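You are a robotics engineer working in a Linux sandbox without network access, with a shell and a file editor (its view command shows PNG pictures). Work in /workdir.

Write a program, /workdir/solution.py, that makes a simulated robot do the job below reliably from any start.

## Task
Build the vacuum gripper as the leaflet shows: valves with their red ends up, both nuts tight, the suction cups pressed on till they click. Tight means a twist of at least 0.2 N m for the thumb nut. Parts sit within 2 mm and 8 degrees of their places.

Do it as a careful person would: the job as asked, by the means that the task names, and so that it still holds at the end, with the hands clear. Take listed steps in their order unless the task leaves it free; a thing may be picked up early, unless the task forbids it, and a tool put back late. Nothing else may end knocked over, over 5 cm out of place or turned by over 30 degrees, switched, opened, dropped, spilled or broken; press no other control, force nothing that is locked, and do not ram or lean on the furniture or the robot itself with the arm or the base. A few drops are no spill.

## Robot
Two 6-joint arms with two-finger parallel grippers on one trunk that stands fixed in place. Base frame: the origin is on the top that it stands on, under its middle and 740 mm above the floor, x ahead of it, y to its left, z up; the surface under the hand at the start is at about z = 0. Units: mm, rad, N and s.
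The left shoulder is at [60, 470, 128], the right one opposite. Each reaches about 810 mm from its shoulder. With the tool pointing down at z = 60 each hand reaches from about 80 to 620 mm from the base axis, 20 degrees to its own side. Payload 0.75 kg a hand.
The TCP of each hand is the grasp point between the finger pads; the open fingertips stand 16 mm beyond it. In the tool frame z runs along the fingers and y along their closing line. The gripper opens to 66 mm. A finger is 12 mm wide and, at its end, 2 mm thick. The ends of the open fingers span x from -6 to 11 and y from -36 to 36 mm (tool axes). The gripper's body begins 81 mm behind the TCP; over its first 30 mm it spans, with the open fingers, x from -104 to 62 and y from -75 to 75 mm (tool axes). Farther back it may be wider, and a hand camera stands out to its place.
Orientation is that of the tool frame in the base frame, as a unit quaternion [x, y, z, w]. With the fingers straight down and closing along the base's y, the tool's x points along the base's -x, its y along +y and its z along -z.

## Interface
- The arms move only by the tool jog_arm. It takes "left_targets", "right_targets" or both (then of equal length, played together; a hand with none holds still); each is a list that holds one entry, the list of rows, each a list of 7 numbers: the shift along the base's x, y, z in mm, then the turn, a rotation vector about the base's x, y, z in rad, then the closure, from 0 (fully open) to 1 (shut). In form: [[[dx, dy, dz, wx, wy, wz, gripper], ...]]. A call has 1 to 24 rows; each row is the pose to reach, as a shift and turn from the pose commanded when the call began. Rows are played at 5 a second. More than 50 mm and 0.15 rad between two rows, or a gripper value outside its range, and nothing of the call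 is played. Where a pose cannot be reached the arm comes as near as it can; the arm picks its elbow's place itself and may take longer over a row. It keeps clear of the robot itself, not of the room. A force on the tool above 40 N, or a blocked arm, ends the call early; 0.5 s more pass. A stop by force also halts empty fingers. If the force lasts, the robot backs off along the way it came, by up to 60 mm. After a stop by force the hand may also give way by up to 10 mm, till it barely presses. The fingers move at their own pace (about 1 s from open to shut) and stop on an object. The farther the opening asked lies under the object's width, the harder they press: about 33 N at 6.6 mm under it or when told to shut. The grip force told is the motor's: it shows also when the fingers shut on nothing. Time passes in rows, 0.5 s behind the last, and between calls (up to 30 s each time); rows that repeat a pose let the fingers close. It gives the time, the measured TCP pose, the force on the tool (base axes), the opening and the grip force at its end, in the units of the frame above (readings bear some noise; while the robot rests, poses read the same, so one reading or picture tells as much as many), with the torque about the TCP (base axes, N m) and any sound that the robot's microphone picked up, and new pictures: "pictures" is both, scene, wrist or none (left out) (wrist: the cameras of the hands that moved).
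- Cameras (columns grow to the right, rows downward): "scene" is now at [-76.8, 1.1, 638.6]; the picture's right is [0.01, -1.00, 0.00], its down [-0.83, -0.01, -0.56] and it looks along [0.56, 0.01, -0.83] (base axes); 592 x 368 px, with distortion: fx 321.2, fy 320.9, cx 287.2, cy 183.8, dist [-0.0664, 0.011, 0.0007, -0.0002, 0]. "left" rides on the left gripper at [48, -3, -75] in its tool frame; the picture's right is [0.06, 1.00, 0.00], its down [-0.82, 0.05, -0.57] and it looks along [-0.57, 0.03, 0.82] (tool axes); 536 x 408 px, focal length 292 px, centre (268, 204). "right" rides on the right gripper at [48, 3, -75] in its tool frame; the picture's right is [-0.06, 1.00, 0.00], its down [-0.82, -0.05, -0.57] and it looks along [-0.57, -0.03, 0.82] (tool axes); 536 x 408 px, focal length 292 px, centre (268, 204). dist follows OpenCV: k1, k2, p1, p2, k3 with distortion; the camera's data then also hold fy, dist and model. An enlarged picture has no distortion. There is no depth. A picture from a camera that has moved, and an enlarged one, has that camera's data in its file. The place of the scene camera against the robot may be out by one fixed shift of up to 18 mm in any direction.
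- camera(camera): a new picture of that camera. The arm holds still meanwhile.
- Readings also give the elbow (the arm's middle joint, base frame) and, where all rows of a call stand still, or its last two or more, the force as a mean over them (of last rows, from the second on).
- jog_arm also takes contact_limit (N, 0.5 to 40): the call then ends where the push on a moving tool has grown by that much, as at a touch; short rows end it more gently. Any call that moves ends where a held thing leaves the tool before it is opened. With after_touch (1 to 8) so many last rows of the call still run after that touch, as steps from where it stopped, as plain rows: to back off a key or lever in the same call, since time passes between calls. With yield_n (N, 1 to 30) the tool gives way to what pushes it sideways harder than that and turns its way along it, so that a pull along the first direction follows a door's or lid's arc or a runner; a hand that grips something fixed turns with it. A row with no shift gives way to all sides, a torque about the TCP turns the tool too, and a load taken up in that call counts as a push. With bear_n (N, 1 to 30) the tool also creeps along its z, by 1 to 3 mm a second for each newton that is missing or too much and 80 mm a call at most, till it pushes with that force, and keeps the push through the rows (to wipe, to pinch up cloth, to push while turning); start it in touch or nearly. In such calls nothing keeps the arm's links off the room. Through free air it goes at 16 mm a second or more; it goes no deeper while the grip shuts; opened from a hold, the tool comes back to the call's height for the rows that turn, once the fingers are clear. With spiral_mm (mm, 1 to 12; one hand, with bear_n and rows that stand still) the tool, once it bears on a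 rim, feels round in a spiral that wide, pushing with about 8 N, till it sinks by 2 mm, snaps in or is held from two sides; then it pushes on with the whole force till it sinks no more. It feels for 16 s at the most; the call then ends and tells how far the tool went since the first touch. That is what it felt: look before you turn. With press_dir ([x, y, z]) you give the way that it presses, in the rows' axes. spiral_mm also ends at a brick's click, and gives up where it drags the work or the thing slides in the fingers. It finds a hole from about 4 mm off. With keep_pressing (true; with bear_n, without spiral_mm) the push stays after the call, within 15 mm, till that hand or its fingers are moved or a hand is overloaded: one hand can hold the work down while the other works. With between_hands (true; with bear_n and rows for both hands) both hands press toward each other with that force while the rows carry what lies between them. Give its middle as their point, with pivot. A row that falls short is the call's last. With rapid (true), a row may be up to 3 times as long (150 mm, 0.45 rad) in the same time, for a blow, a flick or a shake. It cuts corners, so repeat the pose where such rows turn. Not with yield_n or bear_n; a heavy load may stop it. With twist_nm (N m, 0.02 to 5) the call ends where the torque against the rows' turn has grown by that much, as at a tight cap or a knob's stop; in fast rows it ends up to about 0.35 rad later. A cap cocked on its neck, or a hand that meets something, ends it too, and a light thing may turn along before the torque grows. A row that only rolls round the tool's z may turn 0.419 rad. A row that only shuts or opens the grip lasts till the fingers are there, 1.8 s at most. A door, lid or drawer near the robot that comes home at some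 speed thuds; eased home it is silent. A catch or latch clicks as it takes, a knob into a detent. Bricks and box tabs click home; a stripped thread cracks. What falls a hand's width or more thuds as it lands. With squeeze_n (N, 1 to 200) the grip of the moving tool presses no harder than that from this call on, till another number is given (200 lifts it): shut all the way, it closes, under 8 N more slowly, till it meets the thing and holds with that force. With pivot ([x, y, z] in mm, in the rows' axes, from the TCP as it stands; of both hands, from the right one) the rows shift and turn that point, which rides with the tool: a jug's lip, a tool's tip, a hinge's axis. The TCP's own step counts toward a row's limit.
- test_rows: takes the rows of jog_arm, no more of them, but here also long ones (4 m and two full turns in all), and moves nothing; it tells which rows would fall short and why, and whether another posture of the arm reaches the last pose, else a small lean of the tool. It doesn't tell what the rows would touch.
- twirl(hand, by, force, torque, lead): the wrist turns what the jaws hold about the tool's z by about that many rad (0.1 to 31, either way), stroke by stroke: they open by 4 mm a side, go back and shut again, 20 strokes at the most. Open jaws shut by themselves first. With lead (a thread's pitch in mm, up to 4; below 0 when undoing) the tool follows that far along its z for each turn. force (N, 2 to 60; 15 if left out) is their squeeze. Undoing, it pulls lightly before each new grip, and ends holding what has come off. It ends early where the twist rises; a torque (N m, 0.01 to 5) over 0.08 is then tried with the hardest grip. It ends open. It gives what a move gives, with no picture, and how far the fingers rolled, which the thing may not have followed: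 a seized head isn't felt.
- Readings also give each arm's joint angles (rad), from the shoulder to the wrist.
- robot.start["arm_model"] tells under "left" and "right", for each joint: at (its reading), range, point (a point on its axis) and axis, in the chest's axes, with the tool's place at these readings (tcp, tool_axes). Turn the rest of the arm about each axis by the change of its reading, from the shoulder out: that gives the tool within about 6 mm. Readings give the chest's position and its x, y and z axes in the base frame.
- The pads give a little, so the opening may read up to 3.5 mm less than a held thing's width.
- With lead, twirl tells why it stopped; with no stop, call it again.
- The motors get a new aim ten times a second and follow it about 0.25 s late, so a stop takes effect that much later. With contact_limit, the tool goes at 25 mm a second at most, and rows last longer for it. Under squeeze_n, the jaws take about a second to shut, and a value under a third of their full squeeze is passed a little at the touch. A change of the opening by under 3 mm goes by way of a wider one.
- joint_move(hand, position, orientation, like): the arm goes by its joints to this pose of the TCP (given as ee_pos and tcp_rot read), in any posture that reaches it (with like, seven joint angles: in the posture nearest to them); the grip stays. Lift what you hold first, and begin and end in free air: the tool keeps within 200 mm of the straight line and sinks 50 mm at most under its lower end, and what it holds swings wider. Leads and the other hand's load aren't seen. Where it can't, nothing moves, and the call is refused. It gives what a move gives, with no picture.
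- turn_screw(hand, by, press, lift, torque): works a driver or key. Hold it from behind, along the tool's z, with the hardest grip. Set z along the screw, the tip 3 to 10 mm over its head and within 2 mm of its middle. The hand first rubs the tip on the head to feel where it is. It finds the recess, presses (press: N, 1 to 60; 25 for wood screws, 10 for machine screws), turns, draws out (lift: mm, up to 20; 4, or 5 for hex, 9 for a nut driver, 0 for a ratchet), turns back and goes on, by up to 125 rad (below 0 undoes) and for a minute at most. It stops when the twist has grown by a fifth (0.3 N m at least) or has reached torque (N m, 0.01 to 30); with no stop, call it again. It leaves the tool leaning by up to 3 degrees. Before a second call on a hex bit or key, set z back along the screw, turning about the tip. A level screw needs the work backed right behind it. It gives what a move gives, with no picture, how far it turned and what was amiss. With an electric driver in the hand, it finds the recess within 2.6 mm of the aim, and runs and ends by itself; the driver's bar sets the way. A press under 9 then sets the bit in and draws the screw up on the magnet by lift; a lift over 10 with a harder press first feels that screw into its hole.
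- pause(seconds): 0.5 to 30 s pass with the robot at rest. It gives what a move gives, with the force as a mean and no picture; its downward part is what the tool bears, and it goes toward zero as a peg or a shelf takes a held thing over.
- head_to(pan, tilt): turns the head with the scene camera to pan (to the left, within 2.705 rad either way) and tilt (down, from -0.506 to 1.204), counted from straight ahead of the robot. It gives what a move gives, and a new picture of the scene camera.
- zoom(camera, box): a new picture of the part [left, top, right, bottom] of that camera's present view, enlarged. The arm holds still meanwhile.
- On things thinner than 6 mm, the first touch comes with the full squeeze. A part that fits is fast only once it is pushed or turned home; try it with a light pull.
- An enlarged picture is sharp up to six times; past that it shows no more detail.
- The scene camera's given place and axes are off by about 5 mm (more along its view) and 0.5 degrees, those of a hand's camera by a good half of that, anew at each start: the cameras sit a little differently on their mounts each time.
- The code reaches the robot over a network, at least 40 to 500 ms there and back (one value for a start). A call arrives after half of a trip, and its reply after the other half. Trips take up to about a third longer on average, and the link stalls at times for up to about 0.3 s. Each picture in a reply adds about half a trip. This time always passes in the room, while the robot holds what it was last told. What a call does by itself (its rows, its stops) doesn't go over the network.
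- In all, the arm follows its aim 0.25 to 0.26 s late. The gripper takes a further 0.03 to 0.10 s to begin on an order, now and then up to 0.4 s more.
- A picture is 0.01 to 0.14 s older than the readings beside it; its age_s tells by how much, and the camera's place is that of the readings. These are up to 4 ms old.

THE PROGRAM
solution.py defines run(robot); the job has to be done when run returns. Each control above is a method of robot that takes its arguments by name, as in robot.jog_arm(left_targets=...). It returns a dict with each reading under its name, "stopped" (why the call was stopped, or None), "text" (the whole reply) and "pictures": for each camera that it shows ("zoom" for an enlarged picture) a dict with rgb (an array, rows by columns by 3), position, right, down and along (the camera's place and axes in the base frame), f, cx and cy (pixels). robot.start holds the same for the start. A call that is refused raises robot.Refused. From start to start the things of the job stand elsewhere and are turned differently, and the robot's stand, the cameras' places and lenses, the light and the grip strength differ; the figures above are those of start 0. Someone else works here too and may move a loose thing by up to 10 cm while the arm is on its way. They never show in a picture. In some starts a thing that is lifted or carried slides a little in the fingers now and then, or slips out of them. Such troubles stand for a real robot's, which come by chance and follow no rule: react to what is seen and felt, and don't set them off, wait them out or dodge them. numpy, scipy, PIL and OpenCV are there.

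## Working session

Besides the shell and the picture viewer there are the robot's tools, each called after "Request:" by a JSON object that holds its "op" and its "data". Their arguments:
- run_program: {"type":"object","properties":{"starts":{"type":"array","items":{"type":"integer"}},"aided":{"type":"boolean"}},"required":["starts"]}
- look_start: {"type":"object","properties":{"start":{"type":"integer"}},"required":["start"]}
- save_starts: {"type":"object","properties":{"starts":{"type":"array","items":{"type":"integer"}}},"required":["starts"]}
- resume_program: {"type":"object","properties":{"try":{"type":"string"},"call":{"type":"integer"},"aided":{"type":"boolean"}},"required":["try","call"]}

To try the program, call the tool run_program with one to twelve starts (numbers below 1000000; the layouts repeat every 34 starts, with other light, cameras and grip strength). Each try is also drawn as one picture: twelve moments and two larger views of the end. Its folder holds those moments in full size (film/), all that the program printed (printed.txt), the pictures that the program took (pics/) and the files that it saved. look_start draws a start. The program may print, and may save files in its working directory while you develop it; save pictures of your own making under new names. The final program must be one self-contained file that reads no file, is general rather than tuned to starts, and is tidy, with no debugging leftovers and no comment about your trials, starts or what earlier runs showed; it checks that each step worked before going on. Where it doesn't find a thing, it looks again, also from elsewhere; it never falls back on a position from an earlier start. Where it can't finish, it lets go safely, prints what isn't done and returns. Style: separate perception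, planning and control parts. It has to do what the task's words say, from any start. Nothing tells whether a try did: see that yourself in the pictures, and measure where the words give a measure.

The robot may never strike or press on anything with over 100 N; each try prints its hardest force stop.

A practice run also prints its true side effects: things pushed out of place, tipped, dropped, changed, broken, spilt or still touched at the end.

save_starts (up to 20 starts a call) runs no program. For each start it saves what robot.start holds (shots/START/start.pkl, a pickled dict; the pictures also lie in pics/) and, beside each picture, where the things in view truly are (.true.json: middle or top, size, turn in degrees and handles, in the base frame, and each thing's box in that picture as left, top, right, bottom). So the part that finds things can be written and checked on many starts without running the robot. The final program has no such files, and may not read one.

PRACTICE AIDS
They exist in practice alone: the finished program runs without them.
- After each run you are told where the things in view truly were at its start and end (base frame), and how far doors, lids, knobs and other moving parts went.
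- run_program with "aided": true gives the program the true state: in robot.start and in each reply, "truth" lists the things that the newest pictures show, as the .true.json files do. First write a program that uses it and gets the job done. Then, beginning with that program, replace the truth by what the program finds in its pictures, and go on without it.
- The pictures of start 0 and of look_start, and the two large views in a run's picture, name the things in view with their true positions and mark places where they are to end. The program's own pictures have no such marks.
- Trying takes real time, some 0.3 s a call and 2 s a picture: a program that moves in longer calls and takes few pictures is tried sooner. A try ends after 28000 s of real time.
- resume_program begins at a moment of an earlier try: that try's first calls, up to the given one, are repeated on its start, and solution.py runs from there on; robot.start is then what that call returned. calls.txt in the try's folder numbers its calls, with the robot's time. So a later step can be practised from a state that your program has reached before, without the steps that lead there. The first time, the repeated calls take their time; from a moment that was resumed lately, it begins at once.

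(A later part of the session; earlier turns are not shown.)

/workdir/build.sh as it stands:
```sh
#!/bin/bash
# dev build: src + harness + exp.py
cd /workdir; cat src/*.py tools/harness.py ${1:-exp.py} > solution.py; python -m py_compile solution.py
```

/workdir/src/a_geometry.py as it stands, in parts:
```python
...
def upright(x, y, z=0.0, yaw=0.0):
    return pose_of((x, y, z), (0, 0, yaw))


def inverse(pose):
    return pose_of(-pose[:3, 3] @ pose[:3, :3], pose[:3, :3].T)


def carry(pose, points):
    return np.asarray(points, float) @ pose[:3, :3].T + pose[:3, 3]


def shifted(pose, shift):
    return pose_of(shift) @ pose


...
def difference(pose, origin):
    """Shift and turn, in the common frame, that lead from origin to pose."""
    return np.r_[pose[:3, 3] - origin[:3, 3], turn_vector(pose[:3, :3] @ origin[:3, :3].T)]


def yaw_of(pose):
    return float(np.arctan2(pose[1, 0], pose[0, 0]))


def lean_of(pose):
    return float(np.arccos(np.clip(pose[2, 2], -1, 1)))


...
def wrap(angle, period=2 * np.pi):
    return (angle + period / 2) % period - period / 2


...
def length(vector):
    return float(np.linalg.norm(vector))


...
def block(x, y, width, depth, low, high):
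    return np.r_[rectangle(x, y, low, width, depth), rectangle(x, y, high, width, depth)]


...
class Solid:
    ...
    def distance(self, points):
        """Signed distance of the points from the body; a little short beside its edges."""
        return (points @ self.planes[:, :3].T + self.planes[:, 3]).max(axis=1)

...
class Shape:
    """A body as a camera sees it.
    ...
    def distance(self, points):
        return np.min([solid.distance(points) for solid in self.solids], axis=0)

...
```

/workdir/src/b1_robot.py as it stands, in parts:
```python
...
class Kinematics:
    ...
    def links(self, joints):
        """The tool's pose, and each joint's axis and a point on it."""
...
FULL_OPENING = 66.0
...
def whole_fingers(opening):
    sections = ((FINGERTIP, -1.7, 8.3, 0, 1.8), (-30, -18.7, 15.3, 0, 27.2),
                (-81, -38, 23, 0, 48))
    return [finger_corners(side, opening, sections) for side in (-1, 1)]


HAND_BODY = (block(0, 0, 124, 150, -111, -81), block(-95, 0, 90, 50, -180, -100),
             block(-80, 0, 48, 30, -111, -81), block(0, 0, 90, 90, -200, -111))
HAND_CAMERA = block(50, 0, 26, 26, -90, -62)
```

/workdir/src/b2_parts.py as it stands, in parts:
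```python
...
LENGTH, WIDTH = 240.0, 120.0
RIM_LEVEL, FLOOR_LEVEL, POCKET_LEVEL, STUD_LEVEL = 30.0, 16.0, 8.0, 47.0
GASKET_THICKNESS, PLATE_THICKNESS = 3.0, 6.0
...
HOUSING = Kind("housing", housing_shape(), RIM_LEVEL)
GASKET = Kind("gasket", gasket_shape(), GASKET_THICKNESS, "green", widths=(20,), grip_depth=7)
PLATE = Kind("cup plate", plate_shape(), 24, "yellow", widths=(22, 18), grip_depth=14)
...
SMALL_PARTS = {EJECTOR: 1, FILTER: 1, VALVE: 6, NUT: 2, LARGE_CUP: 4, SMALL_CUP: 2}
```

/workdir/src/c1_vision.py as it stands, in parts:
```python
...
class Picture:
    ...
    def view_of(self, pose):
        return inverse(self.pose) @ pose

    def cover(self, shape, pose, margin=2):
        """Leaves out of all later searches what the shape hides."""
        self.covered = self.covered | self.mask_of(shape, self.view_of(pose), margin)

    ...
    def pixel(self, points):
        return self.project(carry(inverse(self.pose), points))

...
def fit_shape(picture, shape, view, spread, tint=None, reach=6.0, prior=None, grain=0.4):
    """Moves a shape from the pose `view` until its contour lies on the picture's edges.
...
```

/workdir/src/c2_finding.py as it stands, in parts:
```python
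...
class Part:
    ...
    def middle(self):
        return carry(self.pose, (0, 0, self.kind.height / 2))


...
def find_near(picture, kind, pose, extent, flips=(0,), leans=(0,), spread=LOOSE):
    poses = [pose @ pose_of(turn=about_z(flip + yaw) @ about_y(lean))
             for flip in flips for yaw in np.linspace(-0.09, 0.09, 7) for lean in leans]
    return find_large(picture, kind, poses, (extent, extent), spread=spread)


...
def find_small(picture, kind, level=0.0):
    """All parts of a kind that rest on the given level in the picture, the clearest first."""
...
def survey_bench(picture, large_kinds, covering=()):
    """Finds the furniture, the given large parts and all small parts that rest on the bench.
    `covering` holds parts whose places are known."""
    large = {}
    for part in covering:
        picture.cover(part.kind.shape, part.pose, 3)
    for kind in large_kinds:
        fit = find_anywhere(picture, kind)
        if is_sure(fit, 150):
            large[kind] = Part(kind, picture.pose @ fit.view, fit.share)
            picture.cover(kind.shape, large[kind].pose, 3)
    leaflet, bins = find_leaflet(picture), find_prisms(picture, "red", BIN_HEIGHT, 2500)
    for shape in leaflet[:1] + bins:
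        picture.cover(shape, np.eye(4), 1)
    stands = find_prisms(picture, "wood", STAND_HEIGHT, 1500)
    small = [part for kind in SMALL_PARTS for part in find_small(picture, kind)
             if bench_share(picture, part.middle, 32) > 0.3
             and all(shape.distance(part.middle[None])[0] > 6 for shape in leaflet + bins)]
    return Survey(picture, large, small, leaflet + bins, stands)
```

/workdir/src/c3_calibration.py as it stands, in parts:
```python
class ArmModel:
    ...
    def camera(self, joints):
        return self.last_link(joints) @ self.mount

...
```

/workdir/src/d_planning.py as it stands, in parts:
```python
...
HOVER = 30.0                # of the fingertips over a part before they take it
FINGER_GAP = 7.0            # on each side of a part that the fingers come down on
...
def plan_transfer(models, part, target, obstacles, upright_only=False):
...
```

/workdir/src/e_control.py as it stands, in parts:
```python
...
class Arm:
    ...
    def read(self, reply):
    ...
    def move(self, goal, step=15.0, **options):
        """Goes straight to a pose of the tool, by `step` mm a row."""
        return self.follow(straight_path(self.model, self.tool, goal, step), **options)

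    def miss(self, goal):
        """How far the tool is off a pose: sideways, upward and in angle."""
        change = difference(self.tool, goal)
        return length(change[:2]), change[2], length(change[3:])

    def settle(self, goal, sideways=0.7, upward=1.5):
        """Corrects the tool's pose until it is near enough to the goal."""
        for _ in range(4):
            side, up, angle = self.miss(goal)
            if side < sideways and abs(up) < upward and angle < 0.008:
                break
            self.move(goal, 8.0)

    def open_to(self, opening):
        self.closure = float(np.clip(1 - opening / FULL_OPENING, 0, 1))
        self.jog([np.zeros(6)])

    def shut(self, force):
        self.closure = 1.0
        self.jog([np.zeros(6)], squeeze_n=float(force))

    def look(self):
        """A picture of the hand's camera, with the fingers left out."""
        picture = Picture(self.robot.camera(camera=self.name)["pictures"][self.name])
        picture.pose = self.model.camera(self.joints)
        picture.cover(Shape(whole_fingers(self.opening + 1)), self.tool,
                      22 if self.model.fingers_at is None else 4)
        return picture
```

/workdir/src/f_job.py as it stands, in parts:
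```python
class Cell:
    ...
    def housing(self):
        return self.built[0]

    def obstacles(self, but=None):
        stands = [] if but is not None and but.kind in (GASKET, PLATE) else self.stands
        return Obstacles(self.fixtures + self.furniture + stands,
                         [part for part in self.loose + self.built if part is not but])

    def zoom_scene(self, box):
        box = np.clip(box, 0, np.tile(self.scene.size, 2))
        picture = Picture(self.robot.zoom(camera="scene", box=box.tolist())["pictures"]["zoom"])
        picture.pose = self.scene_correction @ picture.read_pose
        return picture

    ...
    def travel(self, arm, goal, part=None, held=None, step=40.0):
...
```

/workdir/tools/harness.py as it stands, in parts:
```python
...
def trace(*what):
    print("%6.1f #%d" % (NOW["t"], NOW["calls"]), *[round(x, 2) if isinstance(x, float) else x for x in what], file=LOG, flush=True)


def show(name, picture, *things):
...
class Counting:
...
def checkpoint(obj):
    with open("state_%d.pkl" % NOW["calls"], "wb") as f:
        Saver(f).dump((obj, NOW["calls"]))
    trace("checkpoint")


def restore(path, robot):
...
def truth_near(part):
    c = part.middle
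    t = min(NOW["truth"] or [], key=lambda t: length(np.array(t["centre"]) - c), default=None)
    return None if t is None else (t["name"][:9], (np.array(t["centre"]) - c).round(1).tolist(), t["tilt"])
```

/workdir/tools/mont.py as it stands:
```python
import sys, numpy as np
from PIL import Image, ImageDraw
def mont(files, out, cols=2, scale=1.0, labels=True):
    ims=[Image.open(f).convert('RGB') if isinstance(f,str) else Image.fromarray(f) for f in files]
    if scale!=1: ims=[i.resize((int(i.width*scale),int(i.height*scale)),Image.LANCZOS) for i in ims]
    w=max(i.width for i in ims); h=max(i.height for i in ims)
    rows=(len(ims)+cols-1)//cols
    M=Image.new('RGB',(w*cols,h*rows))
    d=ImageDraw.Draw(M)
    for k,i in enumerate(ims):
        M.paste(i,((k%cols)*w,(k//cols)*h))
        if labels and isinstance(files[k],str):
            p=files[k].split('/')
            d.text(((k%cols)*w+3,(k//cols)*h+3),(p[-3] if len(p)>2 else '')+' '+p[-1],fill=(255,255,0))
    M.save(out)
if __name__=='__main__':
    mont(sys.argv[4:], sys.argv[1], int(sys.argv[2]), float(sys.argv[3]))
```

View /workdir/v/a.png

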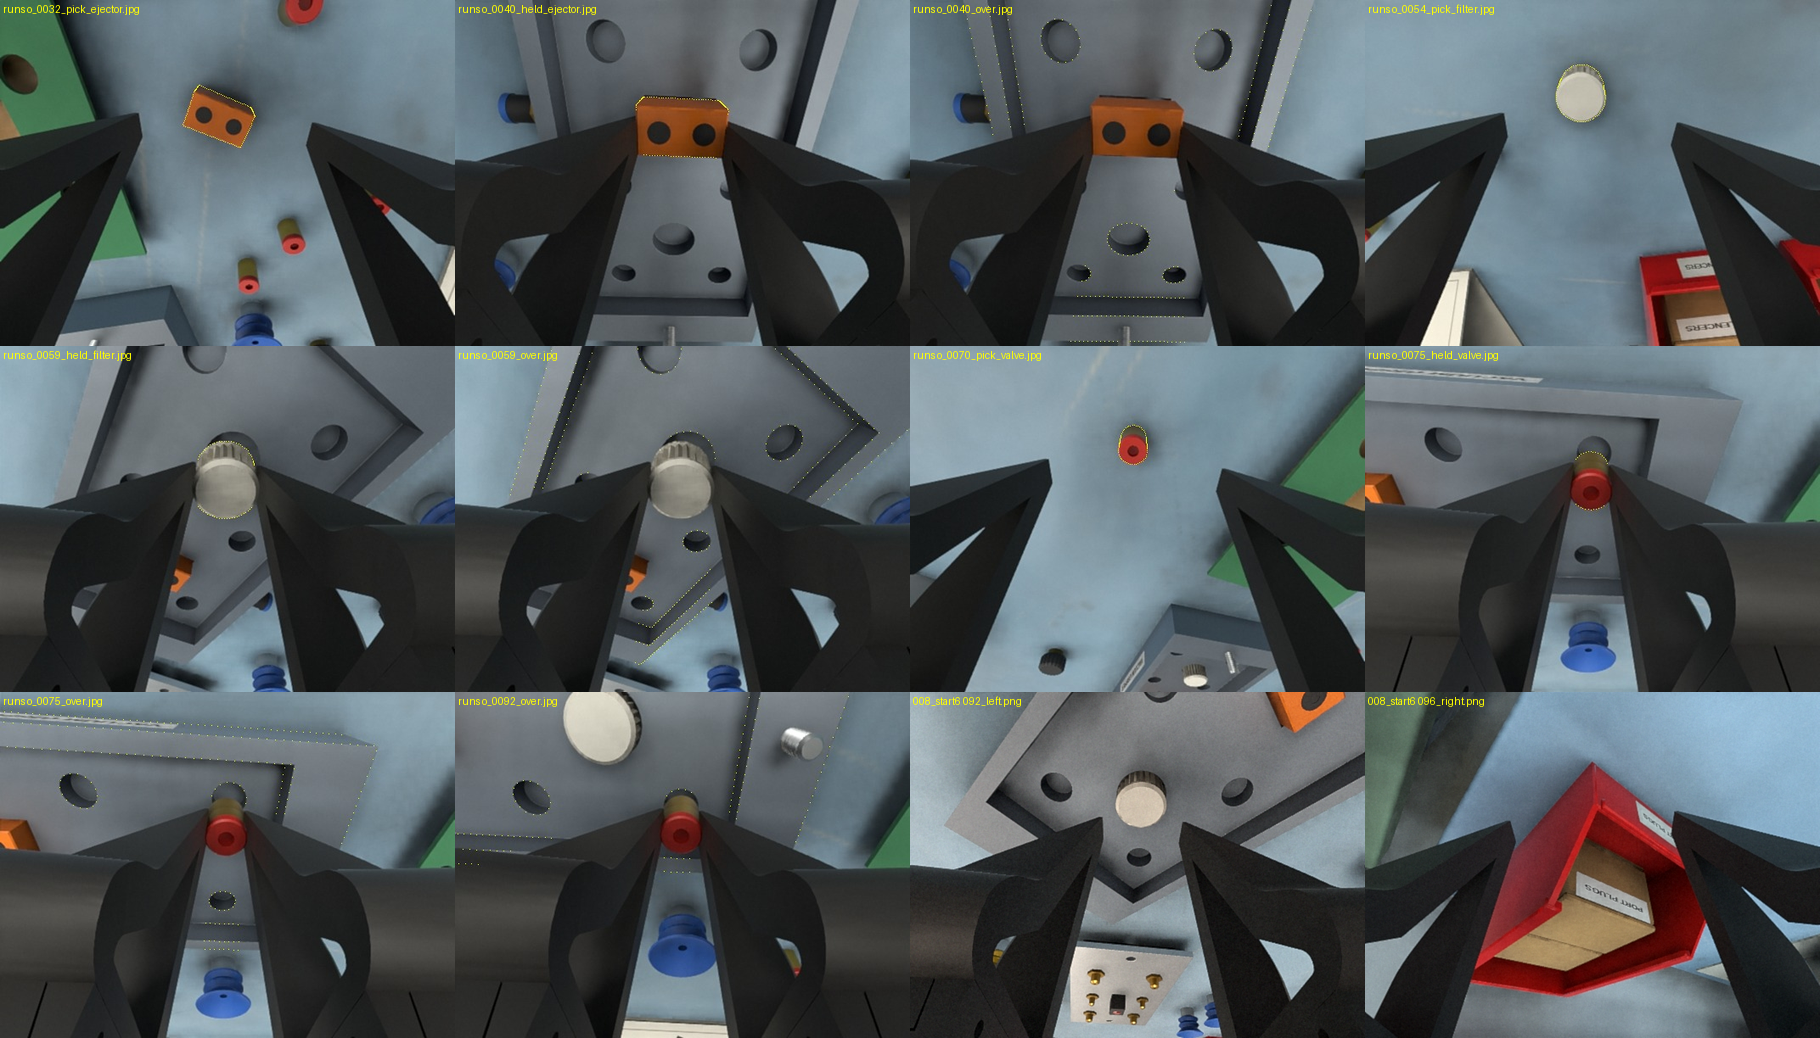

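```bash
cd /workdir; sed -n 26,32p runs/008_start1/calls.txt | cut -c1-150; python - <<'E'
s=open('src/b2_parts.py').read()
s=s.replace("30.0, 16.0, 8.0, 47.0","30.0, 16.0, 6.0, 47.0")
open('src/b2_parts.py','w').write(s)
s=open('src/b1_robot.py').read()
s=s.replace("(-81, -38, 23, 0, 48))","(-45, -25, 22, 0, 50), (-81, -38, 23, 0, 50))")
open('src/b1_robot.py','w').write(s)
s=open('src/c2_finding.py').read()
s=s.replace("shape.distance(part.middle[None])[0] > 6","shape.distance(part.middle[None])[0] > 12")
s=s.replace("picture.cover(shape, np.eye(4), 1)","picture.cover(shape, np.eye(4), 4)")
open('src/c2_finding.py','w').write(s)
s=open('src/e_control.py').read()
s+='''
    def hide_in(self, picture):
        """Leaves the arm out of a picture of another camera."""
        picture.cover(Shape(bulk=(*whole_fingers(self.opening), *HAND_BODY, HAND_CAMERA)),
                      self.tool, 8)
        _, _, points = self.kinematics.links(self.joints)
        cube = block(0, 0, 80, 80, -40, 40)
        picture.cover(Shape(bulk=[np.r_[cube + points[k], cube + points[k + 1]] for k in (1, 2)]),
                      np.eye(4))
'''
open('src/e_control.py','w').write(s)
E
cat > exp.py <<'E'


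def spread_of(kind):
    return np.array([2, 1, 2, .03, .03, 1e-3 if kind.is_round else .03])

def fetch(cell, part, plan):
    kind = part.kind; arm = cell.arms[plan.arm]; hold = plan.hold
    trace(kind.name, "plan", plan.cost, plan.arm, plan.hold.tilt, plan.hold.width, part.pose[:3, 3])
    arm.closure = 0.0
    cell.travel(arm, shifted(plan.source @ hold.tool, (0, 0, HOVER + kind.grip_depth)))
    pic = arm.look()
    if kind in SMALL_PARTS:
        seen = min(find_small(pic, kind), key=lambda p: length(p.middle - part.middle))
        yaw = yaw_of(plan.source) + (0 if kind.is_round else wrap(yaw_of(seen.pose) - yaw_of(plan.source), np.pi))
        pose = upright(*seen.pose[:3, 3], yaw)
        fit = fit_shape(pic, kind.shape, pic.view_of(pose), np.array([3, 3, 2, .005, .005, 1e-3 if kind.is_round else .2]), kind.tint, 6, grain=kind.grain)
    else:
        fit = find_near(pic, kind, plan.source, 20)
    show("pick " + kind.name, pic, (kind.shape, fit.view))
    pose = pic.pose @ fit.view
    trace(" fit", pose[:3, 3], np.degrees(lean_of(pose)), fit.matched, fit.visible)
    goal = pose @ hold.tool
    arm.closure = 1 - (hold.width + 2 * FINGER_GAP) / FULL_OPENING
    arm.move(shifted(goal, (0, 0, 18)))
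    arm.settle(shifted(goal, (0, 0, 18)), 1.5, 4)
    arm.move(goal, 8)
    arm.settle(goal, 1.5, 1.2)
    held = inverse(arm.tool) @ pose
    arm.shut(200); trace(" shut", arm.opening, arm.reply[arm.name + "_finger_force"], np.array(arm.miss(goal)))
    held[1, 3] = 0
    return arm, held

def in_hand(arm, kind, held, pic):
    fit = fit_shape(pic, kind.shape, pic.view_of(arm.tool @ held), spread_of(kind), kind.tint, 8, grain=kind.grain)
    new = inverse(arm.tool) @ pic.pose @ fit.view
    trace(" in hand", difference(new, held) * [1, 1, 1, 57, 57, 57], fit.matched, fit.visible, arm.opening)
    show("held " + kind.name, pic, (kind.shape, fit.view))
    return new

def scene_look(cell, arm):
    cell.scene.pose = cell.scene_correction @ cell.scene.read_pose
    px = cell.scene.pixel(carry(cell.housing.pose, block(0, 0, 270, 150, 0, 70)))
    pic = cell.zoom_scene(np.r_[px.min(0), px.max(0)])
    arm.hide_in(pic)
    return pic

def run(robot):
    robot = Counting(robot)
    cell = restore("/workdir/runs/008_start1/state_29.pkl", robot)
    D = [1, 1, 1, 57, 57, 57]
    for kind, z in ((GASKET, 30), (PLATE, 33)):
        part = next(p for p in cell.loose if p.kind is kind)
        plan = plan_transfer(cell.models, part, cell.housing.pose @ upright(0, 0, z), cell.obstacles(part))
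        arm, held = fetch(cell, part, plan)
        target = plan.target
        arm.move(shifted(arm.tool, (0, 0, 30)), 8)
        held = in_hand(arm, kind, held, arm.look())
        cell.travel(arm, shifted(target @ inverse(held), (0, 0, 47 - z + 14)), part, held, 25)
        held = in_hand(arm, kind, held, arm.look())
        for k in range(2):
            goal = target @ inverse(held)
            arm.settle(shifted(goal, (0, 0, 47 - z + 5))); trace(" hover", np.array(arm.miss(shifted(goal, (0, 0, 47 - z + 5)))))
            pic = scene_look(cell, arm)
            fit = fit_shape(pic, kind.shape, pic.view_of(arm.tool @ held), np.array([3, 3, 1.5, .01, .01, .02]), None, 7)
            P = pic.pose @ fit.view
            trace(" scene", difference(P, arm.tool @ held) * D, fit.matched, fit.visible, np.sqrt(np.diag(np.linalg.inv(fit.information))) * D)
            show("scene", pic, (kind.shape, fit.view))
            pic.cover(Shape(bulk=[block(0, 0, 240, 120, 0, 6)]), P, 3)
            hf = fit_shape(pic, HOUSING.shape, pic.view_of(cell.housing.pose), np.array([3, 3, .01, 1e-4, 1e-4, .02]), None, 5)
            trace(" housing", difference(pic.pose @ hf.view, cell.housing.pose) * D, hf.matched, hf.visible)
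            held = inverse(arm.tool) @ P
        goal = target @ inverse(held)
        arm.settle(shifted(goal, (0, 0, 47 - z + 5)))
        for dz in (47 - z - 4, 3, -1):
            arm.move(shifted(goal, (0, 0, dz)), 4); trace(" in", dz, np.array(arm.miss(goal)), arm.reply[arm.name + "_ft_force"], arm.opening)
        in_hand(arm, kind, held, arm.look())
        arm.open_to(plan.hold.width + 10)
        part.pose = target; cell.loose.remove(part); cell.built.append(part)
        arm.move(shifted(arm.tool, (0, 0, 45)))
        pic = scene_look(cell, arm); arm.look(); trace(" truth", truth_near(part))
        fit = fit_shape(pic, kind.shape, pic.view_of(target), np.array([3, 3, 3, .02, .02, .02]), None, 7)
        trace(" final", difference(pic.pose @ fit.view, target) * D, fit.matched, fit.visible)
        checkpoint(cell)
E
./build.sh
```

```text
26 56.0 s camera
27 59.4 s jog_arm
28 59.6 s camera
29 63.9 s jog_arm
30 71.4 s jog_arm
31 74.7 s jog_arm
32 74.8 s camera
```

Request:
{"op": "resume_program", "data": {"try": "008_start1", "call": 29, "aided": true}}

```text
start 1: the program crashed; ended at 79 s after 10 calls; force stops 0; side effects: none; picture: runs/009_start1/film.png
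truly, at the start (base frame, mm): gripper housing middle [290.0, -40.0, 24.0], turned -90.0 degrees; check valve middle [139.0, 215.0, 11.0], turned -73.0 degrees; check valve middle [493.0, 141.0, 11.0], turned 61.0 degrees; check valve middle [457.0, 253.0, 11.0], turned -97.0 degrees; check valve middle [441.0, 121.0, 11.0], turned -138.0 degrees; check valve middle [513.0, -124.0, 11.0], turned 161.0 degrees; check valve middle [406.0, 90.0, 11.0], turned 14.0 degrees; filter cartridge middle [430.0, 321.0, 11.0], turned -108.0 degrees; ejector cartridge middle [412.0, 212.0, 11.0], turned 55.0 degrees; fiber gasket middle [291.0, 255.0, 16.0], turned -94.0 degrees; cup plate middle [344.0, -346.0, 26.0], turned -96.0 degrees; thumb nut middle [456.0, -36.0, 10.0], turned -131.0 degrees; thumb nut middle [130.0, -45.0, 10.0], turned -171.0 degrees; large suction cup middle [400.0, 33.0, 18.0], turned 171.0 degrees; large suction cup middle [140.0, -262.0, 18.0], turned 141.0 degrees; large suction cup middle [429.0, -164.0, 18.0], turned 86.0 degrees
truly, at the end (base frame, mm): gripper housing middle [290.0, -40.0, 24.0], turned -90.0 degrees; check valve middle [139.0, 215.0, 11.0], turned -73.0 degrees; check valve middle [493.0, 141.0, 11.0], turned 61.0 degrees; check valve middle [457.0, 253.0, 11.0], turned -97.0 degrees; check valve middle [513.0, -124.0, 11.0], turned 161.0 degrees; filter cartridge middle [430.0, 321.0, 11.0], turned -108.0 degrees; ejector cartridge middle [412.0, 212.0, 11.0], turned 55.0 degrees; fiber gasket middle [324.0, 91.0, 38.0], turned 163.0 degrees; cup plate middle [344.0, -346.0, 26.0], turned -96.0 degrees; thumb nut middle [130.0, -45.0, 10.0], turned -171.0 degrees; large suction cup middle [400.0, 33.0, 18.0], turned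 171.0 degrees; large suction cup middle [140.0, -262.0, 18.0], turned 141.0 degrees; large suction cup middle [429.0, -164.0, 18.0], turned 86.0 degrees; large suction cup middle [531.0, -322.0, 18.0], turned -92.0 degrees; small suction cup middle [485.0, -392.0, 16.0], turned -116.0 degrees; small suction cup middle [598.0, -294.0, 16.0], turned -21.0 degrees
Traceback (most recent call last):
  File "solution.py", line 1464, in run
    cell.travel(arm, shifted(target @ inverse(held), (0, 0, 47 - z + 14)), part, held, 25)
    ~~~~~~~~~~~^^^^^^^^^^^^^^^^^^^^^^^^^^^^^^^^^^^^^^^^^^^^^^^^^^^^^^^^^^^^^^^^^^^^^^^^^^^
  File "solution.py", line 1330, in travel
    raise Setback(f"the {arm.name} arm was stopped: {stopped}")
<run_path>.Setback: the left arm was stopped: stopped in row 5 (left hand): the held thing left the tool; the commanded pose is now the measured one
```

```bash
cd /workdir; cat runs/009_start1/log.txt | cut -c1-300; python tools/mont.py v/a.png 2 1 runs/009_start1/o_*.jpg; ls runs/009_start1/film
```

```text
   0.0 #29 gasket plan 3.01 left -0.14 20 [289.45 256.22  12.1 ]
  67.1 #31  fit [289.49 256.38  14.99] 0.28 209 215
  71.6 #35  shut 19.1 32.8 [ 1.25 -0.62  0.  ]
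  73.1 #37  in hand [-0.23 -0.06  0.2  -0.05 -0.32 -0.11] 107 112 19.1
  78.7 #39    [jog_arm] stopped in row 5 (left hand): the held thing left the tool; the commanded pose is now the measured one stopped in row 5 (left hand): the held thing left the tool; the commanded pose is now the measured one
00_0s.png
01_6s.png
02_15s.png
03_20s.png
04_29s.png
05_37s.png
06_51s.png
07_59s.png
08_67s.png
09_73s.png
10_79s.png
11_79s.png
```

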